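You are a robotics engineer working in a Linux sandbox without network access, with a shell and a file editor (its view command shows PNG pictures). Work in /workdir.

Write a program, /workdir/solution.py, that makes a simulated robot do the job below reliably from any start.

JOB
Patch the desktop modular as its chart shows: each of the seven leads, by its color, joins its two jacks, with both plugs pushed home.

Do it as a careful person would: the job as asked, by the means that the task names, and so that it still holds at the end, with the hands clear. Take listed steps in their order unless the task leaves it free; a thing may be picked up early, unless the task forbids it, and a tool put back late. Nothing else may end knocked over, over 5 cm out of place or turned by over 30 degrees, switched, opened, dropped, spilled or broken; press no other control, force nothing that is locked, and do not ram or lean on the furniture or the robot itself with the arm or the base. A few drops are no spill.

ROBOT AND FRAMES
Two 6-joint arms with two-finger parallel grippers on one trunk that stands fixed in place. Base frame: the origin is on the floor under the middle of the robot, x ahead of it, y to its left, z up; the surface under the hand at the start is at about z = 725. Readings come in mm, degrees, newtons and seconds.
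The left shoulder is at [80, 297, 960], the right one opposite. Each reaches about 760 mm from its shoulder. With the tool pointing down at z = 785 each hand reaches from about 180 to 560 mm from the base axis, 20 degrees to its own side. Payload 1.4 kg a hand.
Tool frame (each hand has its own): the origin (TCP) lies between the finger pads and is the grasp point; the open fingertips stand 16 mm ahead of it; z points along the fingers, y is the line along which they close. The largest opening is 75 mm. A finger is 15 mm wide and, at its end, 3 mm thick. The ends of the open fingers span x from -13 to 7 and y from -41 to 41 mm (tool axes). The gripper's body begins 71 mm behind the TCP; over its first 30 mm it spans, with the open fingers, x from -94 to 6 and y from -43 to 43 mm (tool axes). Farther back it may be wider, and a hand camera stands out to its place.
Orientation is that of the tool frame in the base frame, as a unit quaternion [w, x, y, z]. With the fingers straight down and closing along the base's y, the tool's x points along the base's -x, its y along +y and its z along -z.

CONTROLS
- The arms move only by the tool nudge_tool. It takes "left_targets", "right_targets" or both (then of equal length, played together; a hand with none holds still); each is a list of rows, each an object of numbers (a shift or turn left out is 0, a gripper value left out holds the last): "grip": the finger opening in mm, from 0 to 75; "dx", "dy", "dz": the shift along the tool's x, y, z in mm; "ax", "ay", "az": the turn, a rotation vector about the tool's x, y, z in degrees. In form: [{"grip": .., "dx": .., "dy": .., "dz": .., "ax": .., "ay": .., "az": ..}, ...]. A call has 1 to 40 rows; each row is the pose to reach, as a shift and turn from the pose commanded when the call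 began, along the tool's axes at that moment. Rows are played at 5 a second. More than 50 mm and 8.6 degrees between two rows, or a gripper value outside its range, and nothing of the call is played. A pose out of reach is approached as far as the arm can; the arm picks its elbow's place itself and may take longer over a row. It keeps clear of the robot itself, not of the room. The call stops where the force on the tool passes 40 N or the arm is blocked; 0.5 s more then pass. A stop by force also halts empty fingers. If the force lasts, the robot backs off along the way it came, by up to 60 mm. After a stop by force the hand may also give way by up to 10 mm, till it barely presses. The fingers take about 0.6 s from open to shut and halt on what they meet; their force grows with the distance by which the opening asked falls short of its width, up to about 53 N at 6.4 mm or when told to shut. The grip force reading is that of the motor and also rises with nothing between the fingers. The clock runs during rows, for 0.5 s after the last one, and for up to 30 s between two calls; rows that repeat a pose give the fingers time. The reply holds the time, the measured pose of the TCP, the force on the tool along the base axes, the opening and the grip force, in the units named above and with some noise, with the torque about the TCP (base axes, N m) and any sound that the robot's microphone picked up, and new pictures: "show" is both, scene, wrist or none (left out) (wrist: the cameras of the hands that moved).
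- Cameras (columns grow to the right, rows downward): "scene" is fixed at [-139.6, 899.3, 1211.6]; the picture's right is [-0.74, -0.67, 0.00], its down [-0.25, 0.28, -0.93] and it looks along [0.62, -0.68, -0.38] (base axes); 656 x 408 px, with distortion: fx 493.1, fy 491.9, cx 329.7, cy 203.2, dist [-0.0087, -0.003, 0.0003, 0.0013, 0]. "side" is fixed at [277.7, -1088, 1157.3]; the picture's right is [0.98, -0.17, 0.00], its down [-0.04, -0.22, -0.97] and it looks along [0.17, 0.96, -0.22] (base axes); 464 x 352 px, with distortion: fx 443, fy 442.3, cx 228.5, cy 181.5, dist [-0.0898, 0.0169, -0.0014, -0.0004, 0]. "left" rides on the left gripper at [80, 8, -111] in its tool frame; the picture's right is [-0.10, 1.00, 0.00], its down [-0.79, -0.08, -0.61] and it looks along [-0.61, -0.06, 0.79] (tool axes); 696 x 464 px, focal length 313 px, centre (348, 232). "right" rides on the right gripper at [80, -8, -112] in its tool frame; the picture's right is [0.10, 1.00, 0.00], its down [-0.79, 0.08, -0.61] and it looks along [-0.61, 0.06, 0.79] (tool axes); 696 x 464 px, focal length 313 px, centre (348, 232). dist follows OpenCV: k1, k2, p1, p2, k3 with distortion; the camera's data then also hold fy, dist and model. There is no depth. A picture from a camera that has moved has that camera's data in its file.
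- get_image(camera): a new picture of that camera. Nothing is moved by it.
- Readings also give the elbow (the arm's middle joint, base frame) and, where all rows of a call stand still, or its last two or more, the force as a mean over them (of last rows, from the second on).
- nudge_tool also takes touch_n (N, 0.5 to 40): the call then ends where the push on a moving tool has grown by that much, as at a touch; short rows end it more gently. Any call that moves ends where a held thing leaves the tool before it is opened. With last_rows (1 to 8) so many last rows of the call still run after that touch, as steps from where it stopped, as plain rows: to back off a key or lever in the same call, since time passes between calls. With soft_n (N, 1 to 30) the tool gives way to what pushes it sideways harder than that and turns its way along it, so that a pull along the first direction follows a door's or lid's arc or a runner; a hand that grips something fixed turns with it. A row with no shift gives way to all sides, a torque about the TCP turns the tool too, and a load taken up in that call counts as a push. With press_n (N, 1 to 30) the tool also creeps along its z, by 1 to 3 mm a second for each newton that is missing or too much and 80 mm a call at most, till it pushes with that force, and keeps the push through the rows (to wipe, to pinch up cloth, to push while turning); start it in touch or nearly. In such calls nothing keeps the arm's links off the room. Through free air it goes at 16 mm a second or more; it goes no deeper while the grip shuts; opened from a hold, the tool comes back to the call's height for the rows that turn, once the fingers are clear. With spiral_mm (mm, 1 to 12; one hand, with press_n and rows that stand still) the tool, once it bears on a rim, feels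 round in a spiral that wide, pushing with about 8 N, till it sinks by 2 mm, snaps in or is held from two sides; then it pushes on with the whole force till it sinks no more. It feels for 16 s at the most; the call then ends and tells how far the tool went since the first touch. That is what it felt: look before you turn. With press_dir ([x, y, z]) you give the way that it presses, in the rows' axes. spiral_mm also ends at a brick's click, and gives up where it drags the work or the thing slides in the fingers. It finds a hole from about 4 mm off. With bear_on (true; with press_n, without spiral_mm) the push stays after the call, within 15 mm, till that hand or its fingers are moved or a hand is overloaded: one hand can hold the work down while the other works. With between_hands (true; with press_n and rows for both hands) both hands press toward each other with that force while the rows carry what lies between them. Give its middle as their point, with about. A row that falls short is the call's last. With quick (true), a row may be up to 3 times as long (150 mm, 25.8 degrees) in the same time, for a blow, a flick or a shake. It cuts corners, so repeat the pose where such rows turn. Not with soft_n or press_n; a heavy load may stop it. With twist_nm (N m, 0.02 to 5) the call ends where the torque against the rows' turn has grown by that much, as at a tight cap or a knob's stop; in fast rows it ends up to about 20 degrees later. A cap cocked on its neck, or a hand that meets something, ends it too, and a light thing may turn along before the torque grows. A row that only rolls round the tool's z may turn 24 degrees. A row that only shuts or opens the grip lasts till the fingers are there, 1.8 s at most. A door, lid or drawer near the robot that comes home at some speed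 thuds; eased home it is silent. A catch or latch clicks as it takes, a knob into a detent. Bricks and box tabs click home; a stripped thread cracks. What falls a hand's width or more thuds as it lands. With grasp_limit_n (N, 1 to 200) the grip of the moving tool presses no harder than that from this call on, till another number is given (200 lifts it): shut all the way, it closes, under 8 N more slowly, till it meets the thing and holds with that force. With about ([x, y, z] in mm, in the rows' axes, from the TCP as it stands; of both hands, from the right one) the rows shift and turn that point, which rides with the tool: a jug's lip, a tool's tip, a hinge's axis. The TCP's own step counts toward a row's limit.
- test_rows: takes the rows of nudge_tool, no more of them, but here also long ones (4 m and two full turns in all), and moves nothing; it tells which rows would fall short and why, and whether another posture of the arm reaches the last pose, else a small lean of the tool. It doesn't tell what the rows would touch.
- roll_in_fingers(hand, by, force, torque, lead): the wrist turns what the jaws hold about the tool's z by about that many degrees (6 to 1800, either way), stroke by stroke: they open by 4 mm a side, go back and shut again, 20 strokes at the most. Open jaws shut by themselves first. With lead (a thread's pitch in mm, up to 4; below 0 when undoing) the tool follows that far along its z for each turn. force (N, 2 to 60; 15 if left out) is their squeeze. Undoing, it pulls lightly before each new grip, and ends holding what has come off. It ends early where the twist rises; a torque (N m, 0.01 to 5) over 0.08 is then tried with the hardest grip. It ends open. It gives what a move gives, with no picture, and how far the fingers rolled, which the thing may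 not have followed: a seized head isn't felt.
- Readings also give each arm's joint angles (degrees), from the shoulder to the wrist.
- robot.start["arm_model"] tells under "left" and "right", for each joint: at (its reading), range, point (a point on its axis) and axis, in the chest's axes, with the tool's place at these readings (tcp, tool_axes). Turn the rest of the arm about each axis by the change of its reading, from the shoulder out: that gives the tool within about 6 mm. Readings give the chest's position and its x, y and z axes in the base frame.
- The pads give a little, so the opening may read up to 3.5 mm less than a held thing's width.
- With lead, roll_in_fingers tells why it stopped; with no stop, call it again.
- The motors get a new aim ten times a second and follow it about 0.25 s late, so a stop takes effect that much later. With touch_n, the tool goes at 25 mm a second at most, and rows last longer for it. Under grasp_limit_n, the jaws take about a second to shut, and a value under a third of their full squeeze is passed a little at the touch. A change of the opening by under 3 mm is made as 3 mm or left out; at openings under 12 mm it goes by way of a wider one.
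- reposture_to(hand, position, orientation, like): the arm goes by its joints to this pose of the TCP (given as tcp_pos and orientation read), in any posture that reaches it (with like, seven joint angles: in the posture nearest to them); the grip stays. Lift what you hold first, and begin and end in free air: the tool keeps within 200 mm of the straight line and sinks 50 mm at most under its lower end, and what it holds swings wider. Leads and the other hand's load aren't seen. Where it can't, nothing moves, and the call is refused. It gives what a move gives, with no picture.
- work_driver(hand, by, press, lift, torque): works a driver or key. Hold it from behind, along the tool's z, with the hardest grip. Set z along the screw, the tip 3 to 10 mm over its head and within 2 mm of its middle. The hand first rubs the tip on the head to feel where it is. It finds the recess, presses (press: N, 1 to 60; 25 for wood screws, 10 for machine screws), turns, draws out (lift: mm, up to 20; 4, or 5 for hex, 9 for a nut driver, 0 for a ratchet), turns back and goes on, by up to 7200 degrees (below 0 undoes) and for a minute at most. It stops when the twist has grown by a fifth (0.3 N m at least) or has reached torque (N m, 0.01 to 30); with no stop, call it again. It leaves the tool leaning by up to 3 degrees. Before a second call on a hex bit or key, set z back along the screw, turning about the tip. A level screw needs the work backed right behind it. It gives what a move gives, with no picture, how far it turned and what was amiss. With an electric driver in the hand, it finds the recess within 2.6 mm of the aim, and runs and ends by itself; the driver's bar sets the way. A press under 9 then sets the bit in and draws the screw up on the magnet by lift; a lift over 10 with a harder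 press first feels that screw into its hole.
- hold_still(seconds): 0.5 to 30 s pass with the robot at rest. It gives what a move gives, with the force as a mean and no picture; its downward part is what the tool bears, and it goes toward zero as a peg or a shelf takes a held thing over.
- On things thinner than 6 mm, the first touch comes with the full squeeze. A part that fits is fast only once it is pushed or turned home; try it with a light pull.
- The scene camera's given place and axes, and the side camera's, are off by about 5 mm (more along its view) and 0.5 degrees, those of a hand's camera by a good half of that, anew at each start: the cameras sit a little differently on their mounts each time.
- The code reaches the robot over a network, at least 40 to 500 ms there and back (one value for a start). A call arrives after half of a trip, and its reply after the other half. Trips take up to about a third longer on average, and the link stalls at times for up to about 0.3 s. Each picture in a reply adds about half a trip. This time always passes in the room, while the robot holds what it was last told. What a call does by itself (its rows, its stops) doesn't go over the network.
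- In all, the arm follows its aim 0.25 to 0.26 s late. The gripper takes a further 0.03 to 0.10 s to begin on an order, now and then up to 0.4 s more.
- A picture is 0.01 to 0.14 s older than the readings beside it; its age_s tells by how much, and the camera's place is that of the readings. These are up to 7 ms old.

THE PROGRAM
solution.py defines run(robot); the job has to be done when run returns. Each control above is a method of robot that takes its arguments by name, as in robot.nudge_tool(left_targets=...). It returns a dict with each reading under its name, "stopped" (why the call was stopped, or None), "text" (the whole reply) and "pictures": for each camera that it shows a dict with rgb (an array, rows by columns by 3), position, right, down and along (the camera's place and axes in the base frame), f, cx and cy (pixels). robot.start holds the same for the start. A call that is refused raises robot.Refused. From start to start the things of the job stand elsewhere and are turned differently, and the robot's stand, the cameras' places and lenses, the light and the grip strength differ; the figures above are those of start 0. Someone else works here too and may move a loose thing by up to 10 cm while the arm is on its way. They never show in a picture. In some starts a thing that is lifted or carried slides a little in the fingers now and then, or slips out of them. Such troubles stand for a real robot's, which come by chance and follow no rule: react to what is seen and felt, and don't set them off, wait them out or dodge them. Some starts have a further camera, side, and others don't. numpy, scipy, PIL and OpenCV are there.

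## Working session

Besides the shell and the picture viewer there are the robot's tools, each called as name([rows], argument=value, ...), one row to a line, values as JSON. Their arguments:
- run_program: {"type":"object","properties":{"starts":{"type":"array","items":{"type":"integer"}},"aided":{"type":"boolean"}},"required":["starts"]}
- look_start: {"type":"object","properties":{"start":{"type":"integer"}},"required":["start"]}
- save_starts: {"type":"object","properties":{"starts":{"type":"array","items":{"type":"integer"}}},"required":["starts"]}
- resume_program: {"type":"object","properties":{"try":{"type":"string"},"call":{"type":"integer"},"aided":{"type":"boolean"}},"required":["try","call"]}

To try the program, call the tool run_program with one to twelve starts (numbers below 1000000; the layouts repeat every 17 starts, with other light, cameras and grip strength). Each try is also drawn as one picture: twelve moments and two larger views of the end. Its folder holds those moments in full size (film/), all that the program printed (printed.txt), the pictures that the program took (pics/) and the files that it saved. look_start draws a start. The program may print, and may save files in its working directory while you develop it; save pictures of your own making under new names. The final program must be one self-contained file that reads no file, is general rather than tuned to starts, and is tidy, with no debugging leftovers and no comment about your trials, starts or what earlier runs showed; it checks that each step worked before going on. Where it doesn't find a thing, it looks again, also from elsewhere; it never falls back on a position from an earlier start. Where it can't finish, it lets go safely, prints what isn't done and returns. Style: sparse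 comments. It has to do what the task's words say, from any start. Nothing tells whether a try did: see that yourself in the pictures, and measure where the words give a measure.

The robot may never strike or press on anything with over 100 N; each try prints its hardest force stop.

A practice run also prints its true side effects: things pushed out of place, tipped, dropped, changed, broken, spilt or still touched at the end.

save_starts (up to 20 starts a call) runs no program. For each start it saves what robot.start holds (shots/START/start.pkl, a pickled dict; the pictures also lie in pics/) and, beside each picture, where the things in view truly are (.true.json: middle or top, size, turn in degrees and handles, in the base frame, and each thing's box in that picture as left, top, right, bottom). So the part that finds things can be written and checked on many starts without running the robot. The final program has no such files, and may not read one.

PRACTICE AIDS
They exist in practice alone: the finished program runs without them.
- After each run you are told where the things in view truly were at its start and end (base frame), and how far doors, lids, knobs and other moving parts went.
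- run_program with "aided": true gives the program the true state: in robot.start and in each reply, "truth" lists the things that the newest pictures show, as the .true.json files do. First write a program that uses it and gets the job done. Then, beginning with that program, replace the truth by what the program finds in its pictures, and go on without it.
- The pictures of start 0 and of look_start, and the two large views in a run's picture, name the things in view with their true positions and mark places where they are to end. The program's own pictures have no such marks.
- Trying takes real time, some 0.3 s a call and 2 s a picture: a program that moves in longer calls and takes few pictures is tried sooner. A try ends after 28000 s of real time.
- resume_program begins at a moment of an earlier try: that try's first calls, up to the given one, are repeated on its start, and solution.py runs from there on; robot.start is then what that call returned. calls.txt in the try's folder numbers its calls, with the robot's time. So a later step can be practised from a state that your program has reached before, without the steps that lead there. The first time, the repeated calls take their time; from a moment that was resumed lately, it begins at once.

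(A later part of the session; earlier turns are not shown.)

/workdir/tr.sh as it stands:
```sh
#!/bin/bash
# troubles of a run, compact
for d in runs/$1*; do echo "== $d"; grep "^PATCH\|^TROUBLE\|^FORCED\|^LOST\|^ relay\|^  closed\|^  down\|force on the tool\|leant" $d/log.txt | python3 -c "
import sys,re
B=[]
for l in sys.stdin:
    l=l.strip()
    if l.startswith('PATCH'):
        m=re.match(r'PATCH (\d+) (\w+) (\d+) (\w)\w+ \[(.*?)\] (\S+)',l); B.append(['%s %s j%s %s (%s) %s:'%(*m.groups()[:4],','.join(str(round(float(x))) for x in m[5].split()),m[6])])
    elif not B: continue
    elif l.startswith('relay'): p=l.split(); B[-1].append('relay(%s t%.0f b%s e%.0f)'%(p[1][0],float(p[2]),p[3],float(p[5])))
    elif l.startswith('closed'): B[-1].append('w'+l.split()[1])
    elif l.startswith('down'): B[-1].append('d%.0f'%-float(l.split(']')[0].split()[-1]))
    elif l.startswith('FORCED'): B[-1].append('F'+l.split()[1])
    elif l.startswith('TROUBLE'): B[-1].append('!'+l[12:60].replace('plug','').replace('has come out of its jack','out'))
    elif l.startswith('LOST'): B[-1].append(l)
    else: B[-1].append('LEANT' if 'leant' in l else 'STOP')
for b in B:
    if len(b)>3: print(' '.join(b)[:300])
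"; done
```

```bash
cd /workdir; cat src/00_base.py src/05_kin.py src/20_arm.py src/30_job.py src/50_run.py
```

```text
"""Patch a desktop modular synthesizer as its chart shows.

The hand cameras guide everything: the jack panel is the reference that corrects the arms'
readings, the chart gives the connections, and each plug is found by its colour and outline.
Units are mm, radians and N unless a name says otherwise.
"""
import copy
from collections import Counter, namedtuple
from contextlib import suppress
from itertools import product

import cv2
import numpy as np
from scipy import ndimage
from scipy.optimize import least_squares, linear_sum_assignment
from scipy.spatial.transform import Rotation

X, Y, Z = np.eye(3)
DEG = np.pi / 180


def unit(v):
    return v / np.linalg.norm(v, axis=-1, keepdims=True)


def turn(rotvec):
    return cv2.Rodrigues(np.asarray(rotvec, float))[0]


def rotvec(matrix):
    return Rotation.from_matrix(matrix).as_rotvec()


def wrap(angle):
    return (angle + np.pi) % (2 * np.pi) - np.pi


def heading(yaw):
    return np.array([np.cos(yaw), np.sin(yaw), 0.0])


class Pose:
    """A rigid transform."""

    def __init__(self, R=np.eye(3), t=(0, 0, 0)):
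        self.R, self.t = np.array(R, float), np.array(t, float)

    def __matmul__(self, other):
        return Pose(self.R @ other.R, self(other.t))

    def __call__(self, points):
        return np.asarray(points, float) @ self.R.T + self.t

    def inv(self):
        return Pose(self.R.T, -self.R.T @ self.t)

    def shifted(self, offset):
        return Pose(self.R, self.t + offset)

    def error_to(self, other):
        return np.r_[other.t - self.t, rotvec(other.R @ self.R.T)]

    def moved(self, twist):
        return Pose(turn(twist[3:]) @ self.R, self.t + twist[:3])


class View:
    """A hand camera's picture with the best known pose of that camera."""

    def __init__(self, picture, gains=1.0):
        self.rgb = np.ascontiguousarray(picture["rgb"] * gains, np.float32)
        self.smooth = cv2.GaussianBlur(self.rgb, (0, 0), 0.7)
        self.gray = self.rgb.mean(axis=2)
        self.f = float(picture["f"])
        self.centre = np.array([picture["cx"], picture["cy"]], float) - 0.5
        axes = np.array([picture[k] for k in ("right", "down", "along")], float).T
        self.read = Pose(Rotation.from_matrix(axes).as_matrix(), picture["position"])
        self.pose = self.read

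    def from_pose(self, pose):
        """The same picture, with its camera's pose given in another frame."""
        view = copy.copy(self)
        view.pose = pose
        return view

    def project(self, points, pose=None):
        pose = pose or self.pose
        local = (np.asarray(points) - pose.t) @ pose.R
        return self.f * local[..., :2] / np.maximum(local[..., 2:], 1.0) + self.centre

    def rays(self, pixels, pose=None):
        flat = (np.asarray(pixels, float) - self.centre) / self.f
        return unit(np.concatenate([flat, np.ones_like(flat[..., :1])], -1)) @ (pose or self.pose).R.T

    def on_level(self, pixels, z):
        rays = self.rays(pixels)
        return self.pose.t + rays * (z - self.pose.t[2]) / np.minimum(rays[..., 2:], -1e-3)

    def sees(self, pixels, margin=2):
        size = np.array(self.gray.shape[::-1])
        return np.all((pixels >= margin) & (pixels <= size - 1 - margin), axis=-1)


def sample(image, pixels, border=cv2.BORDER_REPLICATE):
    grid = np.clip(np.asarray(pixels, np.float32), -1e4, 1e4)
    if grid.ndim == 2:
        return cv2.remap(image, grid[None], None, cv2.INTER_LINEAR, borderMode=border)[0]
    return cv2.remap(image, grid, None, cv2.INTER_LINEAR, borderMode=border)


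def fit_camera(view, guess, points, pixels, prior=(30.0, 5 * DEG), scale=0.5):
    """The camera pose near guess that puts the points on their pixels, and each point's miss."""
    weights = np.repeat([0.3 / prior[0], 0.3 / prior[1]], 3)
    pose = guess
    for step in range(12):
        local = (points - pose.t) @ pose.R
        miss = pixels - view.project(points, pose)
        trust = 1 / np.sqrt(1 + (miss ** 2).sum(1) / (scale + 30 * 0.4 ** step) ** 2)
        lens = np.zeros((len(points), 2, 3))
        lens[:, 0, 0] = lens[:, 1, 1] = view.f / local[:, 2]
        lens[:, :, 2] = -view.f * local[:, :2] / local[:, 2:] ** 2
        shift = -lens @ pose.R.T
        spin = np.cross((points - pose.t)[:, None], shift)
        rows = (np.concatenate([shift, spin], 2) * trust[:, None, None]).reshape(-1, 6)
        wanted = np.r_[(miss * trust[:, None]).ravel(), weights * pose.error_to(guess)]
        pose = pose.moved(np.linalg.lstsq(np.vstack([rows, np.diag(weights)]), wanted, rcond=None)[0])
    return pose, np.linalg.norm(pixels - view.project(points, pose), axis=1)


class Chain:
    """Kinematics of one arm."""

    JOINTS = [0, 1, 3, 4, 5, 6]
    STRAIGHTEST_ELBOW = 20 * DEG

    def __init__(self, model, chest):
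        self.zero = np.array(model["at"])[self.JOINTS] * DEG
        self.limits = np.array(model["range"])[self.JOINTS] * DEG
        self.limits[2, 0] = self.STRAIGHTEST_ELBOW
        self.points = chest(np.array(model["point"])[self.JOINTS])
        self.axes = unit(np.array(model["axis"])[self.JOINTS]) @ chest.R.T
        self.tool = chest @ Pose(Rotation.from_matrix(np.array(model["tool_axes"]).T).as_matrix(), model["tcp"])

    def forward(self, q):
        """The tool's pose and its Jacobian."""
        link, points, axes = Pose(), [], []
        for point, axis, angle in zip(self.points, self.axes, q - self.zero):
            points.append(link(point))
            axes.append(link.R @ axis)
            R = turn(axis * angle)
            link = link @ Pose(R, point - R @ point)
        tool = link @ self.tool
        return tool, np.hstack([np.cross(axes, tool.t - points), axes]).T

    def inverse(self, goal, q):
        """Joint angles nearest to the goal, and the miss that remains."""
        weight = np.repeat([1.0, 200.0], 3)
        for _ in range(40):
            tool, jacobian = self.forward(q)
            miss, jacobian = tool.error_to(goal) * weight, jacobian * weight[:, None]
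            if np.linalg.norm(miss) < 0.005:
                break
            for _ in range(3):
                step = np.linalg.solve(jacobian.T @ jacobian + 25 * np.eye(6), jacobian.T @ miss)
                barred = (q <= self.limits[:, 0]) & (step < 0) | (q >= self.limits[:, 1]) & (step > 0)
                if not barred.any():
                    break
                jacobian = jacobian * ~barred
            if np.abs(step).max() < 1e-6:
                break
            q = np.clip(q + step * min(1, 0.3 / np.abs(step).max()), *self.limits.T)
        return q, np.linalg.norm(miss)


class Trouble(Exception):
    """A step that did not work."""


def tool_axes(yaw, tilt, roll=0.0):
    """Fingers down, leaning by tilt toward the heading yaw."""
    return turn(Z * yaw) @ turn(X * roll) @ turn(-Y * tilt) @ np.diag([-1.0, 1, -1])


class Arm:
    """One arm. Its poses are true ones: the readings corrected by the offsets found from the panel."""

    PLAY = np.array([0.35, 1.4, 1.1, 1.0, 0.8, 0.7]) * DEG
    MARGIN = np.array([5, 5, 4, 3, 5, 3]) * DEG
    STIFFNESS = np.array([80, 80, 80, 14, 14, 14]) * 1000.0
    MOST_LAG = 17 * DEG
    # The hand's camera has to stay ahead of the robot's stand or above it: x and z.
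    STAND = np.array([199.0, 892.0])

    def __init__(self, robot, side):
        start = robot.start
        self.robot, self.side = robot, side
        self.chain = Chain(start["arm_model"][side], Pose(np.array(start["chest axes"]).T, start["chest position"]))
        self.offset, self.gains, self.snaps = np.zeros(6), np.ones(3), 0
        self.note(start)
        self.mount = self.rated_mount = self.reading.inv() @ View(start["pictures"][side]).read
        self.aim, self.usual = None, self.q

    def note(self, reply):
        w, x, y, z = reply[self.side + "_orientation"]
        self.reading = Pose(Rotation.from_quat([x, y, z, w]).as_matrix(), reply[self.side + "_tcp_pos"])
        self.q = self.chain.inverse(self.reading, np.array(reply[self.side + "_joint angles"])[Chain.JOINTS] * DEG)[0]
        self.force = np.array(reply[self.side + "_contact_force"])
        self.width = reply[self.side + "_gripper_width"]
        self.stopped = reply.get("stopped")
        self.fell_short = "out of reach" in reply.get("text", "")
        self.snaps += any("heard" in line and "snap" in line for line in reply.get("text", "").splitlines())
        self.reply = reply  #D

    @property
    def pose(self):
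        return self.chain.forward(self.q + self.offset)[0]

    def joints_for(self, goal, near=None):
        q, miss = self.chain.inverse(goal, (self.q if near is None else near) + self.offset)
        return q - self.offset, miss

    def slack(self, goal):
        """How far the joints stay from their limits at the goal, below zero if it is out of reach."""
        q, miss = self.joints_for(goal, self.usual)
        room = np.minimum(q - self.chain.limits[:, 0], self.chain.limits[:, 1] - q) - self.MARGIN
        free = (self.chain.forward(q)[0](self.rated_mount.t)[::2] - self.STAND).max()
        return min(room.min(), free * DEG) if miss < 0.5 else -1.0

    def look(self):
        reply = self.robot.get_image(camera=self.side)
        view = View(reply["pictures"][self.side], self.gains)
        view.arm = self
        view.q = self.q = self.chain.inverse(view.read @ self.rated_mount.inv(), self.q)[0]
        view.pose = self.pose @ self.mount
        return view

    def anchor(self):
        """Make the commanded pose known, if it is not, without going anywhere."""
        if self.aim is None:
            q, goal = self.q, self.chain.forward(self.q)[0]
            x, y, z, w = Rotation.from_matrix(goal.R).as_quat()
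            with suppress(self.robot.Refused):
                self.note(self.robot.reposture_to(hand=self.side, position=goal.t.tolist(), orientation=[w, x, y, z]))
            self.aim = q

    def between(self, first, last):
        """Joint angles that lead to the last ones in steps that a row can take."""
        step = self.chain.forward(first)[0].error_to(self.chain.forward(last)[0])
        if np.linalg.norm(step[:3]) < 47 and np.linalg.norm(step[3:]) < 8.2 * DEG:
            return [last]
        return self.between(first, (first + last) / 2) + self.between((first + last) / 2, last)

    def play(self, aims, grip=None):
        """Command these joint angles row by row; tells whether the arm followed to the end."""
        self.anchor()
        aims = [self.aim, *np.clip(aims, self.chain.limits[:, 0] + DEG, self.chain.limits[:, 1] - DEG)]
        rows = [row for first, last in zip(aims, aims[1:]) for row in self.between(first, last)]
        for first in range(0, len(rows), 40):
            self.anchor()
            origin, batch = self.chain.forward(self.aim)[0].inv(), rows[first:first + 40]
            steps = [origin @ self.chain.forward(aim)[0] for aim in batch]
            targets = [dict(zip(("dx", "dy", "dz", "ax", "ay", "az"), np.r_[step.t, rotvec(step.R) / DEG].tolist())) for step in steps]
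            if grip is not None:
                targets[0]["grip"] = float(grip)
            self.note(self.robot.nudge_tool(**{self.side + "_targets": targets}))
            self.aim = batch[-1]
            if self.stopped or self.fell_short:
                self.aim = self.q if "now the measured one" in str(self.stopped) else None
                if self.stopped or np.abs(self.q - batch[-1]).max() > 5 * DEG:
                    return False
        return True

    def follow(self, aims, grip=None):
        if not self.play(aims, grip):
            raise Trouble(f"the {self.side} arm was stopped: {self.stopped or 'out of reach'}")

    def route(self, goals, step):
        """Joint angles along straight lines through the goals. The tool turns the way round that the joints allow."""
        path, place = [self.q], self.pose.t
        for goal in goals:
            first = path[-1]
            last, miss = min((self.joints_for(goal, near) for near in (first, self.usual)), key=lambda found: found[1])
            if miss > 5: log('   short', self.side, miss, goal.t, last / DEG)  #D
            if miss > 40:
                raise Trouble(f"the {self.side} arm cannot reach its goal")
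            count = int(max(np.linalg.norm(goal.t - place) / step, np.abs(last - first).max() / (7 * DEG))) + 1
            for part in np.arange(1, count + 1) / count:
                q = first + part * (last - first)
                path.append(self.joints_for(Pose(self.chain.forward(q + self.offset)[0].R, place + part * (goal.t - place)), q)[0])
            place = goal.t

    def lead(self, path):
        """Aims that run ahead of a joint path by what friction holds back."""
        return path[1:] + self.PLAY * np.clip(np.diff(path, axis=0) / (0.1 * DEG), -1, 1)

    def move(self, *goals, step=25.0, rest=1, grip=None):
        aims = self.lead(self.route(goals, step))
        self.follow(list(aims) + [aims[-1]] * rest, grip)

    def travel(self, goal, height=870.0, **options):
        """Go to the goal by way of that height."""
        stops = [pose.shifted(Z * (height - pose.t[2])) for pose in (self.pose, goal) if pose.t[2] < height - 5]
        self.move(*stops, goal, step=35, **options)

        self.anchor()
        self.play([self.aim] * 3, opening)

    def creep(self, goal):
        """One small step to the goal, with each joint led by the lag that it has shown."""
        self.anchor()
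        wanted = self.joints_for(goal)[0]
        error, lag = wanted - self.q, self.aim - self.q
        way = np.sign(error)
        engaged = way * lag > 0.5 * self.PLAY
        ahead = way * np.where(engaged, np.minimum(way * lag, 1.7 * self.PLAY), 0.8 * self.PLAY)
        moves = np.abs(error) > np.where(engaged, 0.03, 0.15) * DEG
        self.follow([np.where(moves, wanted + ahead, self.q + np.clip(lag, -0.7 * self.PLAY, 0.7 * self.PLAY))] * 2)

    def push(self, goals, way, point, force):
        """Go on that way from each goal in turn, and press at the point with this force."""
        aims = []
        for goal in goals:
            q = self.joints_for(goal)[0]
            onward = self.joints_for(goal.shifted(3 * way), q)[0] - q
            wrench = np.r_[force, np.cross(point - goal.t, force)]
            spring = self.chain.forward(q + self.offset)[1].T @ wrench / self.STIFFNESS
            spring *= min(1, self.MOST_LAG / (np.abs(spring).max() + 1e-9))
            aims += [q + self.PLAY * np.clip(onward / (0.1 * DEG), -1, 1) + spring] * 2
        return self.play(aims)

    def relax(self):
        if self.aim is not None:
            self.play(np.linspace(self.aim, self.q, 4)[1:])

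    def settle(self, goal, tolerance=1.0, tries=6):
        for _ in range(tries):
            error = self.pose.error_to(goal)
            if np.linalg.norm(error[:3]) < tolerance and np.linalg.norm(error[3:]) < 1.5 * DEG:
                break
            self.creep(goal)


FINGERTIPS = np.array([[5, 39.5, 16], [5, -39.5, 16]])


def find_fingertips(views):
    """Pixels of the open fingers' tips, which stay dark while the ground behind them changes, or None."""
    gray, steps, tips = np.max([view.gray for view in views], axis=0), np.arange(-22, 22.1, 0.25), []
    for centre in views[0].project(FINGERTIPS, views[0].arm.mount):
        patch = sample(gray, centre + np.stack(np.meshgrid(steps, steps), -1))
        dark, light = np.percentile(patch, (4, 60))
        labels, _ = ndimage.label(patch < (dark + light) / 2)
        rows, columns = np.nonzero(labels == np.bincount(labels[-1], minlength=2)[1:].argmax() + 1)
        if light < dark + 25 or not len(rows) or not 0 < rows.min() < 150:
            return None
        tips.append(centre + steps[0] + 0.25 * np.array([columns[rows < rows.min() + 12].mean(), rows.min()]))
    return np.array(tips)


class Survey:
    """The panel's place and the arms' joint offsets, fitted to all views of the panel."""

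    def __init__(self, arms):
        self.arms, self.sights, self.tips = arms, [], []
        self.x = np.r_[520.0, 170.0, PANEL_Z, 0.0, np.zeros(12 * len(arms))]
        self.spread = np.r_[1e3, 1e3, 2.0, 1.0, np.tile(np.r_[
            np.array([1.2, 1.2, 1.2, 2.5, 2.5, 2.5]) * DEG, [2.5] * 3, [0.3 * DEG] * 3], len(arms))]
        self.prior = self.x.copy()

    @staticmethod
    def frame(x):
        return Pose(turn(Z * x[3]), x[:3])

    @property
    def panel(self):
        return self.frame(self.x)

    def own(self, x, arm):
        first = 4 + 12 * self.arms.index(arm)
        return x[first:first + 6], arm.rated_mount.moved(x[first + 6:first + 12])

    def misses(self, x):
        rows = []
        for arm, q, camera in self.sights:
            offset, mount = self.own(x, arm)
            tool, jacobian = arm.chain.forward(q + offset)
            rows.append(np.linalg.solve(jacobian, tool.error_to(self.frame(x) @ camera @ mount.inv())) / (0.25 * DEG))
        rows += [(view.project(FINGERTIPS, self.own(x, view.arm)[1]) - pixels).ravel() / 0.6 for view, pixels in self.tips]
        return np.concatenate(rows + [(x - self.prior) / self.spread])

    def add(self, view, camera):
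        self.sights.append((view.arm, view.q, camera))
        self.refit()

    def refit(self):
        self.x = least_squares(self.misses, self.x, x_scale=self.spread.clip(None, 10), max_nfev=12, ftol=1e-4).x
        for arm in self.arms:
            arm.offset, arm.mount = self.own(self.x, arm)
class Bench:
    """The two arms, and what their cameras tell about the panel, the chart and the loose plugs."""

    def __init__(self, robot):
        self.robot = robot
        self.left, self.right = self.arms = [Arm(robot, "left"), Arm(robot, "right")]
        self.survey = Survey(self.arms)
        self.print, self.active = None, self.right
        self.loose = {colour: [] for colour in COLOURS}
        self.chart, self.seated, self.snapped, self.home = {}, {}, set(), set()
        self.setbacks, self.grasps, self.picked_at, self.carrying = Counter(), 0, None, False

    @property
    def panel(self):
        return self.survey.panel

    @property
    def table(self):
        return self.panel.t[2] - FACE_HALF[1] + 1

    def park(self, arm):
        side = 1 if arm is self.left else -1
        arm.travel(Pose(tool_axes(0, 15 * DEG), [290, side * 440, 960]), 920)

    def use(self, arm):
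        if self.active is not arm:
            self.park(self.active)
            self.active = arm
        return arm

    def facing(self, back, across, height, yaw=0.0, tilt=40.0, roll=0.0):
        """A tool pose before the panel, with angles in degrees."""
        return self.panel @ Pose(tool_axes(yaw * DEG, tilt * DEG, roll * DEG), [-back, across, height - self.panel.t[2]])

    def find_panel(self):
        arm = self.use(self.left)
        for across in (170, 60, 280, 120, 230):
            arm.move(Pose(tool_axes(0, 40 * DEG), [330, across, 930]), step=35, rest=4, grip=0)
            view = arm.look()
            camera, seen = find_jack_grid(view)
            if seen.sum() >= 15:
                break
        else:
            raise Trouble("the synthesizer's panel was not found")
        self.survey.add(view, camera)
        for back, height in ((175, 895), (195, 905), (160, 880), (215, 920)):
            arm.move(self.facing(back, 0, height), rest=4)
            view = arm.look()
            camera, seen = find_jack_grid(view)
            if seen.all():
                break
        else:
            raise Trouble("not all jacks could be seen")
        self.print = PanelPrint(view, camera)
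        arm.gains = white_balance(view, camera)
        self.survey.add(view, camera)

    def sight_panel(self, view, search=12.0):
        """The camera's pose in the panel's frame, or None."""
        found = self.print.locate(view, self.panel.inv() @ view.pose, search)
        return found and found[0]

    def calibrate(self, arm, stations):
        views = []
        for station in stations:
            goal = self.facing(*station)
            if arm.slack(goal) < 0:
                continue
            self.use(arm).move(goal, step=35, rest=4, grip=75)
            view = arm.look()
            views.append(view)
            known = sum(sight[0] is arm for sight in self.survey.sights)
            guess = self.panel.inv() @ view.pose if known else find_jack_grid(view)[0]
            if guess is None:
                continue
            found = [self.print.locate(view, guess.shifted(Y * PITCH * shift)) for shift in (0, 1, -1)]
            if any(found):
                camera = max(filter(None, found), key=lambda match: match[1])[0]
                self.survey.add(view, camera)
                if not known:
                    arm.gains = white_balance(view, camera)
        if sum(sight[0] is arm for sight in self.survey.sights) < 3:
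            raise Trouble(f"the {arm.side} hand's camera did not make out the panel")
        tips = find_fingertips(views)
        if tips is not None:
            self.survey.tips.append((views[0], tips))
            self.survey.refit()
        log('calibrated', arm.side, len(self.survey.sights), tips is not None, self.survey.x[:3], self.survey.x[3] / DEG, arm.offset / DEG, arm.mount.t - arm.rated_mount.t)  #D

    def find_chart(self):
        arm, readings = self.use(self.left), []
        for back, across, height, yaw in ((30, 30, 1010, 0), (10, 0, 1025, 0), (30, 120, 1020, 0), (30, -60, 1020, 0),
                                          (60, 60, 1020, 20), (60, 60, 1020, -20), (100, 0, 1040, 0)):
            goal = self.facing(back, across, height, yaw, 65)
            if arm.slack(goal) > 0:
                arm.travel(goal, 990, rest=3, grip=0)
                reading = read_chart(arm.look())
                if reading and reading in readings:
                    arm.move(self.facing(140, across, 990, 0, 20), step=35)
                    return {jack: colour for colour, jacks in reading.items() for jack in jacks}
                readings.append(reading)
        raise Trouble("the chart could not be read")

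    def prepare(self):
        """Find the panel, calibrate both arms on it and read the chart."""
        self.find_panel()
        self.calibrate(self.left, [(170, 170, 900, -25, 35), (100, 190, 860, 0, 25, 15), (90, 60, 850, 10, 45),
                                   (90, -120, 850, 0, 30, -15), (170, -150, 900, 20, 35)])
        chart = self.find_chart()
        self.look_for(COLOURS, [self.panel([-115, across, 0]) for across in (350, 170)])
        self.calibrate(self.right, [(200, -200, 910, 20, 40), (190, -330, 900, 40, 35), (130, -230, 860, 0, 30, 15),
                                    (110, -170, 860, 20, 45), (160, -120, 890, 0, 25, -15), (220, -60, 920, 10, 40)])
        self.look_for(COLOURS, [self.panel([-115, -310, 0])])
        return chart

    def look_down(self, place, shift=0.0):
        """A view of the table round that place, or None if no arm reaches over it."""
        x, y, _ = self.panel.inv()(place)
        arms = sorted(self.arms, key=lambda arm: abs(place[1] - arm.chain.points[0, 1]) - 200 * (arm is self.active))
        for back, tilt in ((25, 5), (60, 15), (110, 25)):
            goal = self.facing(max(back - x, 70), y + shift, 885, 0, tilt)
            for arm in arms:
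                if arm.slack(goal) > 0:
                    self.use(arm).travel(goal, rest=3, grip=GRIP_OPEN)
                    return arm.look()
        return None

    def is_loose(self, view, colour, plug):
        """Whether a plug seen there lies clear of the case and is none of the seated ones."""
        eye, tip = self.panel.inv()([view.pose.t, plug.at(PIN[1])])
        sight_line = eye + np.outer(np.linspace(0.5, 1, 60), tip - eye)
        hidden = (sight_line[:, 0] > 8) & (np.abs(sight_line[:, 1:]) < FACE_HALF).all(axis=1)
        seated = [self.panel(JACKS[jack] - X * out) for jack in self.seated if self.seated[jack] == colour for out in (15, 28)]
        return (not hidden.any() and tip[0] < 150 and plug.at(MIDDLE)[2] < self.table + 50
                and all(np.linalg.norm(view.project(plug.at(MIDDLE)) - view.project(place)) > 10 for place in seated))

    def plugs_in(self, view, colour, guesses=()):
        """The loose plugs of that colour in the view."""
        fits = []
        for spot in [*spot_plugs(view, colour, self.table + 15), *guesses]:
            for guess in (spot, spot.reversed()):
                plug, found = fit_plug(view, guess, colour, lying(guess, self.table))
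                cord = cord_ahead(view, plug.reversed(), colour) - cord_ahead(view, plug, colour)
                if found["barrel"] > 0.5: log('   cand', view.n, colour, self.panel.inv()(plug.point), round(plug.yaw / DEG), Q(found), round(cord, 2), has_colour(view, plug, colour))  #D
                if convincing(found) and cord > -0.15 and self.is_loose(view, colour, plug) and has_colour(view, plug, colour):
                    fits.append((sum(found.values()) + 3 * cord + 0.3 * plug.way[0], plug))
        return distinct(plug for _, plug in sorted(fits, key=lambda fit: -fit[0]))

    def look_for(self, colours, places, shift=0.0):
        """Look at these places, and note the loose plugs of these colours."""
        for place in places:
            view = self.look_down(place, shift)
            for colour in colours if view else ():
                self.loose[colour] = distinct(self.plugs_in(view, colour) + self.loose[colour], 22)

    def find_plugs(self, colour):
        """Look afresh for the loose plugs of that colour: where they were, then all over the table."""
        wanted = 2 - list(self.seated.values()).count(colour)
        known, self.loose[colour] = [plug.at(MIDDLE) for plug in self.loose[colour]], []
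        middle = np.mean(known, axis=0) if known else (self.picked_at or self.panel).t
        table = [self.panel([-back, across, 0]) for back in (110, 240) for across in np.arange(-450, 451, 150)]
        table.sort(key=lambda place: np.linalg.norm(place - middle))
        for place, shift in [(place, shift) for shift in (0, 45) for place in known] + [(place, 0) for place in table]:
            self.look_for([colour], [place], shift)
            if len(self.loose[colour]) >= wanted:
                break
        if not self.loose[colour]:
            raise Trouble(f"no loose {colour} plug was found")
        return self.loose[colour]
def run(robot):
    job = Patcher(robot)
    try:
        job.work()
    except (Trouble, robot.Refused) as trouble:
        print(trouble)
    finally:
        job.finish()
```

```bash
cd /workdir; ./tr.sh 027; grep -n "^PATCH" runs/027_start240/log.txt | head -60
```

```text
== runs/027_start232
700 purple j5 l (-129,-208,-36) 0: d-2 w12.2 FDROP LOST 0.0 !purple  out
748 purple j5 r (-77,-85,-36) 17: d-4 w12.9 LOST 12.5 !purple  did not go into its jack
917 purple j5 l (-66,-85,-41) 7: relay(l t35 b22 e26) FFAIL relay(l t35 b33 e37) FFAIL relay(l t35 b60 e58) d-3 w0.0 d-3 w0.0 d-5 w0.0 !purple  cannot be taken up
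991 purple j5 l (-65,-85,-43) 7: d-2 w12.5 LOST 12.5 !purple  did not go into its jack
1224 white j17 r (-139,-325,-31) -61: d-3 w12.2 FDROP LOST 0.0 !white  out
1268 white j17 r (-60,-224,-47) -46: d-3 w12.5 FDROP LOST 0.0 !white  out
1312 white j17 r (-50,-233,-48) -44: relay(r t41 b22 e17) FFAIL relay(r t35 b33 e16) FFAIL relay(r t35 b60 e32) d7 d1 w0.0 d6 d9 !white  cannot be taken up
1469 yellow j13 r (-142,-357,-35) -1: d-3 w12.2 LOST 12.5 !yellow  did not go into its jack
1893 purple j16 l (-52,-101,-47) -15: d4 d-3 w12.5 LOST 12.5 !purple  did not go into its jack
2123 purple j16 l (-55,-124,-44) -31: relay(l t41 b33 e12) d-1 w12.5
== runs/027_start234
505 green j12 l (-51,260,-39) -2: d-2 w12.2 FDROP LOST 0.0 !green  out
564 green j12 l (-43,136,-48) -10: d-4 w12.9 FDROP LOST 0.0 !green  out
622 green j12 l (-63,26,-46) -26: relay(l t35 b22 e28) FFAIL relay(l t35 b33 e34) FFAIL relay(l t35 b60 e27) d-1 w2.0 d-1 w1.7 d-1 w1.7 !green  cannot be taken up
1262 purple j16 r (-106,-206,-40) -37: d-1 w12.5 FDROP LOST 0.0 !purple  out
== runs/027_start235
556 blue j3 l (-87,331,-41) -6: d-1 w12.2 FDROP LOST 0.0 !blue  out
676 blue j15 l (-91,369,-34) 68: d-2 w12.5 FDROP LOST 0.0 !blue  out
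736 blue j15 l (-95,-63,-48) -65: relay(l t35 b22 e32) d-1 w12.5
1202 yellow j13 l (-84,-308,-33) -3: d-2 w12.2 FDROP LOST 0.0 !yellow  out
== runs/027_start236
546 blue j3 l (-68,341,-35) 1: d-1 w12.3 FDROP LOST 0.0 !blue  out
963 white j6 r (-64,-240,-33) 2: d-3 w12.3 FDROP LOST 0.0 !white  out
1005 white j6 l (-37,-70,-48) 14: relay(r t41 b33 e8) FFAIL relay(r t41 b22 e5) FFAIL relay(r t35 b60 e28) d-3 w1.5 d-3 w2.0 d-4 w2.2
1096 white j6 r (-86,-185,-35) 20: d-3 w12.5 LOST 12.5 !white  did not go into its jack
1247 white j6 r (-83,-182,-35) 21: relay(r t35 b22 e50) FFAIL relay(r t35 b33 e49) FFAIL relay(r t35 b60 e42) d-3 w2.6
1402 white j17 r (-71,-280,-37) -46: d-3 w12.5 FDROP LOST 0.0 !white  out
== runs/027_start238
420 green j12 l (-82,214,-42) -1: d-2 w12.2 FDROP LOST 0.0 !green  out
467 green j12 l (-60,33,-48) -11: d-1 w12.6 FDROP LOST 0.0 !green  out
513 green j12 l (-48,28,-48) -14: relay(l t35 b22 e15) FFAIL relay(l t35 b33 e25) FFAIL relay(l t35 b60 e40) d0 w2.0 d-0 w2.0 d0 w1.5 !green  cannot be taken up
764 blue j3 l (-73,287,-42) -2: d-2 w12.6 FDROP LOST 0.0 !blue  out
809 blue j3 l (-28,122,-48) -14: relay(l t41 b33 e6) FFAIL relay(l t41 b22 e3) FFAIL relay(l t35 b60 e21) d2 w2.0 d2 w1.5 d3 w2.0 !blue  cannot be taken up
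892 blue j3 l (-28,117,-48) -22: relay(l t41 b33 e10) FFAIL relay(l t41 b22 e3) FFAIL relay(l t35 b60 e23) d1 w1.5 d2 w2.0 d3 !blue  cannot be taken up
973 blue j3 l (-26,121,-48) -25: relay(l t41 b33 e5) FFAIL relay(l t41 b22 e-1) FFAIL relay(l t35 b60 e17) d1 w1.7 d3 w1.5 d3 w1.7 !blue  cannot be taken up
1251 yellow j13 l (-131,-359,-33) 1: relay(r t35 b22 e45) FFAIL relay(r t35 b33 e43) FFAIL relay(r t35 b60 e36) d-2 w2.0 d-1 w1.9 d-2 w1.5 !yellow  cannot be taken up
1332 yellow j13 l (-130,-359,-34) 2: relay(r t35 b22 e46) FFAIL relay(r t35 b33 e43) FFAIL relay(r t35 b60 e37) d-2 w1.9 d-1 w1.9 d-1 w1.9 !yellow  cannot be taken up
1414 yellow j13 l (-130,-360,-35) 4: relay(r t35 b22 e46) FFAIL relay(r t35 b33 e43) FFAIL relay(r t35 b60 e36) d-3 w1.9 d-3 w2.0 d-2 w2.0 !yellow  cannot be taken up
1496 yellow j13 l (-131,-360,-34) 9: relay(r t35 b22 e45) FFAIL relay(r t35 b33 e42) FFAIL relay(r t35 b60 e36) d-2 w1.0 d-2 w1.9 d-3 w2.0 !yellow  cannot be taken up
1659 blue j15 l (-27,112,-48) -18: relay(l t41 b33 e7) d19 d11 d0 w12.6
2046 yellow j13 l (-134,-394,-33) 1: relay(r t35 b22 e43) d-3 w12.2
2090 yellow j13 l (-129,-360,-37) 3: relay(r t35 b22 e46) d-2 w12.6
== runs/027_start240
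513 green j2 l (-64,320,-36) 61: d-3 w12.5 FDROP LOST 0.0 !green  out
809 purple j5 l (-121,-141,-34) 3: d-4 w12.5 FDROP LOST 0.0 !purple  out
859 purple j5 r (-93,-79,-40) 7: d-5 w12.9 !purple  out
1026 purple j5 l (-26,-34,-48) -6: relay(l t41 b33 e11) FFAIL relay(l t41 b22 e1) FFAIL relay(r t35 b60 e25) d-2 w1.6 d6 d-3 w2.3
1133 purple j5 r (-145,-39,-47) 41: d-0 w12.5 FDROP LOST 0.0 !purple  out
1347 yellow j13 r (-132,-289,-33) 2: d-2 w12.5 STOP LOST 12.5 !yellow  did not go into its jack
1526 yellow j13 l (-119,-303,-31) -36: d6 d-6 w5.5 d-2 w12.5
1770 purple j5 r (-128,-189,-48) -37: d7 d1 w12.5 !purple  out !right arm was stopped: out of reach
1922 purple j16 l (-31,-30,-48) -1: relay(l t41 b33 e8) d-1 w12.5
2115 purple j16 l (-31,-58,-47) -23: relay(l t41 b33 e2) d-2 w9.8
2152 purple j16 l (-29,-61,-47) -40: relay(l t41 b22 e-2) relay(l t41 b33 e-3) d10 d10 d10 relay(l t41 b60 e4) !purple  cannot be taken up
2254 purple j16 l (-21,-62,-48) -43: relay(l t41 b22 e-9) relay(l t41 b33 e-6) relay(l t41 b60 e-4) !purple  cannot be taken up
2280 purple j16 l (-21,-62,-48) -45: relay(l t41 b22 e-8) relay(l t41 b33 e-6) relay(l t35 b60 e-5) !purple  cannot be taken up
2296 purple j16 l (-18,-60,-48) -41: relay(l t41 b22 e-9) relay(l t41 b33 e-6) relay(l t41 b60 e-4) !purple  cannot be taken up
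54:PATCH 88 orange 9 left [-84.48 209.29 -36.44] -4 [20, 20, -57, -59] roll 0
114:PATCH 170 orange 14 left [-72.53 247.08 -40.39] 10 [20, 20, -57, -59] roll 0
176:PATCH 265 red 0 left [-47.34 426.78 -35.14] -4 [20, 20, -57, -59] roll 0
232:PATCH 349 red 11 left [-42.25 467.06 -31.48] 53 [20, 20, -57, -59] roll 0
287:PATCH 430 green 12 left [-70.25 280.87 -40.48] -4 [20, 20, -57, -59] roll 0
346:PATCH 513 green 2 left [-63.91 320.33 -35.72] 61 [20, 20, -57, -59] roll 0
378:PATCH 562 green 2 left [-54.05 266.73 -34.05] 59 [9, 8, -57, -59] roll 0
429:PATCH 632 blue 3 left [-58.71 353.63 -38.35] -4 [20, 20, -57, -59] roll 0
487:PATCH 719 blue 15 left [-66.56 374.87 -32.66] 75 [20, 20, -57, -59] roll 0
545:PATCH 809 purple 5 left [-120.92 -140.67  -33.62] 3 [20, 20, 20, 20] roll 0
578:PATCH 859 purple 5 right [-92.67 -78.57 -40.34] 7 [20, 20, 20, 20] roll 0
721:PATCH 1026 purple 5 left [-25.88 -34.05 -48.34] -6 [-4, -4, -4, -4] roll 0
783:PATCH 1133 purple 5 right [-144.55  -38.94  -47.  ] 41 [20, 20, 20, 20] roll 0
813:PATCH 1174 white 6 right [-127.03 -212.48  -33.18] 2 [20, 20, 20, 20] roll 0
881:PATCH 1264 white 17 right [-123.72 -258.31  -37.31] -46 [9, 9, 20, 20] roll 0
942:PATCH 1347 yellow 13 right [-131.93 -288.57  -32.9 ] 2 [-57, 6, 3, 3] roll 0
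1100:PATCH 1526 yellow 13 left [-118.54 -302.79  -30.72] -36 [20, 20, 3, 3] roll 0
1171:PATCH 1652 yellow 1 left [-137.14 -316.89  -38.21] -74 [17, 20, -57, -57] roll 0
1250:PATCH 1770 purple 5 right [-127.86 -188.7   -48.1 ] -37 [20, 20, 20, 20] roll 0
1379:PATCH 1922 purple 16 left [-31.21 -29.97 -48.12] -1 [-5, -6, -5, -6] roll 0
1411:PATCH 1973 purple 5 left [-62.51 -54.77 -48.14] -28 [20, 20, 5, 10] roll 0
1495:PATCH 2098 purple 16 left [-63.97 -52.47 -48.14] -31 [4, 10, -57, -4] roll 0
1505:PATCH 2115 purple 16 left [-31.37 -57.96 -47.24] -23 [-4, -5, -5, -5] roll 0
1526:PATCH 2152 purple 16 left [-29.   -60.79 -47.37] -40 [-6, -7, -57, -59] roll 0
1570:PATCH 2254 purple 16 left [-21.2  -62.24 -48.09] -43 [-12, -11, -57, -59] roll 0
1582:PATCH 2280 purple 16 left [-21.1  -62.07 -48.02] -45 [-12, -10, -57, -59] roll 0
1591:PATCH 2296 purple 16 left [-18.47 -60.49 -48.1 ] -41 [-12, -11, -57, -59] roll 0
```

```bash
cd /workdir; sed -n 942,1100p runs/027_start240/log.txt | cut -c1-220
```

```text
PATCH 1347 yellow 13 right [-131.93 -288.57  -32.9 ] 2 [-57, 6, 3, 3] roll 0
   cand 127 yellow [-132.94 -322.97  -35.92] 2 b1.0 c1.0 p0.7 f0.8 r0.7 t0.9 0.78 True
   cand 127 yellow [-163.28 -321.15  -36.12] -178 b1.0 c0.2 p0.2 f0.0 r0.9 t0.4 -0.83 True
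   cand 127 yellow [-131.95 -286.36  -35.33] 2 b1.0 c1.0 p0.9 f0.4 r0.9 t0.8 0.89 True
   cand 127 yellow [-163.81 -284.17  -35.48] -178 b1.0 c0.0 p0.5 f0.0 r0.6 t0.3 -0.84 True
   cand 127 yellow [-132.35 -286.37  -35.02] 2 b1.0 c1.0 p0.8 f0.4 r0.9 t0.8 0.89 True
   cand 127 yellow [-162.31 -284.39  -34.55] -178 b1.0 c0.0 p0.5 f0.0 r0.7 t0.3 -0.93 True
 hover 127 yellow [-131.95 -286.36  -35.33] yaw 2.4 pitch -0.6 moved [-0.25  2.2  -2.43] ease 37.89487918946035 True True
  step 5 [ 1.52  0.54 -3.97] [ 0.6 -0.5  2.8]
  step 2 [ 0.49 -0.07 -1.7 ] [0.3 0.1 2.6]
  step -1 [0.51 0.15 1.45] [-0.7 -0.1  3.1]
  step -3.5 [ 0.59 -0.04  1.77] [-0.8 -0.5  6.2]
  down [ 0.59 -0.04  1.77] [-0.8 -0.5  6.2]
  closed 12.5 [0.01 1.02 0.69] [ 0.4  1.5 -0.1]
  fit [-0.9 -0.   0.3] 19.0
  held 128 12.5 pred [-1.36  0.   13.23] [-42.04   0.    42.31] seen [-1.46  0.   13.05] [-42.6    0.    41.46]
  local True [ 2.06 -0.97  1.49]
   creep -22 [-21.56  -1.24   1.32] [-5.2 -6.6  1.1]
   creep -18 [-19.93   0.66  -1.36] [-6.3 -7.8  0.4]
   creep -14 [-13.89   0.17   0.45] [-5.5 -6.5  0.4]
   creep -10.5 [-12.25   1.28  -0.23] [-7.  -7.   2.2]
   creep -7.5 [-6.05 -2.   -0.45] [-7.2 -6.6  2.4]
  fit [-0.4  0.1  0.4] 16.3
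  held 129 12.5 pred [-1.36  0.   13.23] [-42.04   0.    42.31] seen [-1.65  0.   13.05] [-42.51   0.    41.87]
  local True [ 2.25 -0.62  1.7 ]
  NEAR [-6.05 -2.   -0.45] [-5.34 -2.26 -1.56]
   creep -5 [-8.08 -0.31 -2.3 ] [ 3.7  3.9 -0.2]
   creep -2.5 [-0.56  2.16  5.62] [-5.8 -7.8  0.4]
   creep -2.5 [-2.59 -0.17 -2.41] [-3.3 -3.7  0.6]
   creep -2.5 [-3.99 -2.19 -4.6 ] [ 2.3  3.  -1.7]
   creep 0 [-0.73  1.03  3.91] [-7.9 -8.1  0.9]
  TOUCH [-0.73  1.03  3.91]
   press 3 [ 0.56 -0.52  3.73] [-7.6 -7.5  0.9]
   press 4 [ 8.59 -0.23 -5.77] [4.4 8.4 0.1]
  ENTER False [ 8.59 -0.23 -5.77]
   creep -22 [-25.64  -2.51  -5.26] [-1.7 -1.5 -1.8]
   creep -18 [-16.46   1.63   9.96] [-5.4 -7.   0.7]
   creep -18 [-16.02   2.76  -0.64] [-2.3 -1.8  1.1]
   creep -14 [-15.9    1.48  -0.87] [-3.2 -3.8  0.3]
   creep -10.5 [-12.09  -1.36   0.76] [-7.  -7.3  0.7]
   creep -7.5 [-9.85 -3.19 -2.41] [-6.7 -7.5  1. ]
   creep -7.5 [-7.95 -1.49 -4.04] [-5.6 -6.4  0.9]
   creep -7.5 [-7.31 -1.38 -1.47] [ 1.4  2.2 -1.7]
  fit [-4.7  0.2  0.6] 17.6
  held 130 12.5 pred [-1.36  0.   13.23] [-42.04   0.    42.31] seen [-1.66  0.   13.17] [-44.6    0.    38.79]
  local True [2.93 0.05 4.21]
  NEAR [-7.31 -1.38 -1.47] [-7.24 -1.59 -0.78]
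   creep -5 [-8.93 -2.32 -5.22] [-7.8 -8.4  0.1]
   creep -5 [-6.55 -0.4  -0.2 ] [-2.1 -2.2  0.6]
   creep -2.5 [-1.52  0.43  4.38] [-7.6 -7.4  0.2]
   creep -2.5 [-4.37 -1.92 -4.19] [-6.7 -6.9  0.2]
   creep -2.5 [-4.09 -2.78 -6.39] [ 2.2  3.6 -1.2]
   creep 0 [-0.01  2.12  8.01] [-7.4 -7.7  1.6]
  TOUCH [-0.01  2.12  8.01]
   press 3 [2.   1.32 8.3 ] [-5.6 -2.9  0.8]
  ENTER False [2.   1.32 8.3 ]
   creep -22 [-23.24  -3.75  -4.54] [-1.1 -2.3 -2.6]
   creep -18 [-15.5    4.64  11.56] [-3.9 -3.9  0.4]
   creep -18 [-21.57  -1.26  -4.97] [-0.4  0.7  1.8]
   creep -14 [-15.44  -1.04  -2.37] [-6.4 -6.6  1.8]
   creep -10.5 [-11.98  -0.19  -0.97] [-7.2 -8.4  0.2]
   creep -7.5 [-9.67 -0.71 -4.7 ] [-4.5 -3.8  0.7]
   creep -7.5 [-7.13 -2.82 -3.24] [ 3.7  5.6 -1.1]
   creep -7.5 [-13.04  -3.04 -14.42] [ 5.9  7.8 -2.4]
  fit [-4.4 -0.2  0.6] 16.2
  held 131 12.5 pred [-1.36  0.   13.23] [-42.04   0.    42.31] seen [-1.38  0.   12.94] [-44.18   0.    38.79]
  local True [1.89 3.32 4.85]
  NEAR [-13.04  -3.04 -14.42] [-11.21  -5.89 -15.24]
   creep -5 [-3.37  2.25  7.09] [-4.9 -5.9  0.2]
   creep -5 [-7.81 -1.91 -4.96] [-5.6 -7.3  0.8]
   creep -5 [-12.55  -6.65 -19.73] [ 4.4  6.7 -2.3]
   creep -2.5 [-0.72  0.05  4.23] [-0.4 -1.1 -3. ]
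   creep -2.5 [-1.25 -0.07  7.33] [-5.7 -6.9  1.3]
   creep -2.5 [-4.66 -3.25 -6.72] [-5.9 -6.   0.2]
   creep 0 [-3.85 -2.15 -4.65] [-6.5 -6.1 -0.2]
  TOUCH [-3.85 -2.15 -4.65]
   press 3 [ 2.07 -5.81 -4.41] [-2.5 -1.4 -0.1]
  ENTER False [ 2.07 -5.81 -4.41]
   creep -22 [-22.82  -1.11  -2.27] [-4.7 -6.1  0.6]
   creep -18 [-18.86   2.17   4.13] [-6.4 -7.   0.8]
   creep -14 [-15.65  -2.71  -4.36] [-7.3 -7.5  1.7]
   creep -10.5 [-8.63  2.53  3.21] [-0.9  0.1  0.5]
   creep -7.5 [-6.65 -0.12  2.82] [-6.5 -6.7  0.2]
  fit [-4.3 -0.5  0.9] 16.8
  held 132 12.5 pred [-1.36  0.   13.23] [-42.04   0.    42.31] seen [-1.24  0.   12.47] [-43.98   0.    38.42]
  local True [3.38 0.25 1.74]
  NEAR [-6.65 -0.12  2.82] [-7.18  2.96  5.7 ]
   creep -5 [-4.62  1.01  2.01] [-7.3 -7.8  1.3]
   creep -2.5 [-2.87  0.35  0.83] [-7.5 -7.4  0.9]
   creep 0 [-3.06 -1.91 -6.27] [-6.9 -6.5  0.2]
  TOUCH [-3.06 -1.91 -6.27]
   press 3 [ 1.11 -1.92 -2.8 ] [-2.7  0.   1.7]
   !! 1444.4 right [490.3 120.8 753.1] [-1.9 -2.2  0.4] ['stopped in row 3 (right hand): the force on the tool passed its limit at 40 N (the readings are from after the stop); the commanded pose is now the measured one']
   creep -22 [-19.53  -1.3   -1.29] [ 0.2  0.3 -1.6]
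   creep -18 [-21.65  -0.79  -6.9 ] [-4.6 -3.2  0.9]
   creep -18 [-25.1   -5.02 -14.85] [ 3.9  5.5 -1.5]
   creep -18 [-24.03  -4.96 -13.67] [ 3.5  3.8 -2.1]
   creep -14 [-7.66  6.49 12.63] [ 1.   1.2 -1.3]
   creep -14 [-23.3  -9.3 -13.6] [-4.8 -4.8  1.6]
   creep -14 [-17.96  -4.99  -8.57] [ 1.6  2.3 -1.3]
   creep -10.5 [-13.69  -1.34  -0.97] [-6.2 -7.2  0.4]
   creep -7.5 [-7.88 -2.   -1.79] [-3.1 -2.9  0.1]
  fit [-4.8 -0.2  0.7] 14.8
  held 133 12.5 pred [-1.36  0.   13.23] [-42.04   0.    42.31] seen [-1.41  0.   12.84] [-44.38   0.    38.4 ]
  local True [3.54 0.4  1.94]
  NEAR [-7.88 -2.   -1.79] [-6.8  -2.07 -2.23]
   creep -5 [-10.97  -5.56  -9.33] [-6.5 -7.1  1.2]
   creep -5 [-5.24 -0.77 -1.87] [ 3.7  5.  -0.6]
   creep -2.5 [-7.22 -3.06 -4.17] [-3.7 -3.3  1.4]
   creep -2.5 [-4.61 -1.24 -6.72] [-1.6 -0.3  0.6]
   creep -2.5 [-3.95 -1.77 -5.25] [ 0.9  0.6 -0.9]
   creep 0 [-4.88 -2.79 -6.67] [-4.9 -5.6  1.5]
  TOUCH [-4.88 -2.79 -6.67]
   press 3 [  1.91  -8.47 -10.5 ] [-5.4 -5.   0.3]
  ENTER False [  1.91  -8.47 -10.5 ]
   creep -22 [-21.32   0.41  -0.95] [-1.8 -1.7 -1.8]
   creep -18 [-26.5   -4.91  -6.97] [-5.5 -5.9  1.2]
   creep -18 [-19.39  -4.85  -7.19] [-6.  -6.5  0.4]
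   creep -18 [-22.38  -2.18  -7.67] [ 4.6  5.6 -0.4]
   creep -14 [-19.63  -4.98  -6.68] [-5.6 -6.6 -0.3]
   creep -14 [-13.37   0.66  -1.34] [-6.9 -7.1  0.6]
   creep -10.5 [-13.25  -1.44  -1.99] [-5.6 -6.5  0.3]
   creep -7.5 [-9.96 -2.45 -0.76] [-6.7 -7.3  0. ]
  fit [-6.  -0.5  1. ] 18.0
  held 134 12.5 pred [-1.36  0.   13.23] [-42.04   0.    42.31] seen [-1.29  0.   12.5 ] [-44.79   0.    37.15]
  local True [3.25 0.22 1.66]
  NEAR [-9.96 -2.45 -0.76] [-9.35 -2.77  0.18]
   creep -5 [-12.64  -7.04 -13.87] [-6.5 -6.9  0.8]
   creep -5 [-10.64  -3.75 -14.04] [ 5.6  6.2 -2.7]
   creep -5 [-6.39 -2.83 -7.45] [ 3.9  5.1 -2.5]
   creep -2.5 [-8.14 -4.44 -9.88] [-1.1 -1.   0.3]
   creep -2.5 [ -8.91  -5.94 -11.14] [-4.  -4.1  1. ]
   creep -2.5 [-4.71 -2.97 -5.03] [-0.4  1.1 -1.2]
   creep 0 [ -7.72  -5.3  -13.59] [-6.7 -6.5 -0.2]
  TOUCH [ -7.72  -5.3  -13.59]
   press 3 [ -5.83 -18.3  -29.98] [ 2.7  3.3 -0.7]
  ENTER False [ -5.83 -18.3  -29.98]
LOST 12.5
TROUBLE the yellow plug did not go into its jack
   lay 36 [  5.08   2.46 -35.37] [0.1 1.4 1.4]
   lay 32 [  5.29   3.72 -29.89] [0.9 0.5 2.5]
   lay 28 [  8.62   5.04 -24.84] [0.4 1.2 2.1]
   lay 24 [  3.9    3.24 -21.79] [-3.3 -2.3  0.9]
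   lay 20 [  4.1    2.92 -19.63] [-0.3  0.8  2.4]
   lay 16 [  5.68   3.75 -13.31] [0.8 0.9 1.6]
   lay 12 [ 7.58  4.27 -8.84] [-0.2  0.2  2.4]
   lay 8 [ 2.74  1.61 -6.62] [-4.  -2.   2.8]
   lay 4 [ 2.25 -0.12 -3.97] [1.7 0.3 3.3]
   lay 0 [-0.67  0.1  -3.02] [-1.7  0.6  6.3]
   lay -4 [-1.79 -0.41 -1.65] [-3.1  0.7 10.8]
   cand 135 yellow [-145.52 -273.62  -43.67] 117 b0.6 c0.2 p0.2 f0.2 r0.1 t0.0 -0.31 True
   cand 135 yellow [-132.97 -303.22  -48.  ] -66 b0.5 c0.0 p0.3 f0.3 r0.3 t0.9 0.22 True
   cand 135 yellow [-124.51 -324.15  -44.78] -55 b0.5 c0.5 p0.6 f0.0 r0.1 t0.3 0.97 True
   cand 136 yellow [-118.54 -302.79  -30.72] -36 b0.7 c1.0 p0.6 f0.9 r0.6 t0.7 0.98 True
   cand 136 yellow [-136.56 -280.79  -38.57] 143 b0.6 c0.0 p0.5 f0.0 r0.7 t0.6 -0.98 True
   cand 137 yellow [-124.96 -325.55  -42.25] -55 b0.8 c0.5 p0.9 f0.9 r0.3 t0.4 0.88 True
   cand 137 yellow [-139.78 -299.08  -42.46] 126 b0.8 c0.0 p0.6 f0.0 r0.9 t0.4 -0.91 True
   cand 137 yellow [-145.72 -272.23  -46.19] 118 b0.6 c0.3 p0.1 f0.2 r0.2 t0.0 0.02 True
PATCH 1526 yellow 13 left [-118.54 -302.79  -30.72] -36 [20, 20, 3, 3] roll 0
```

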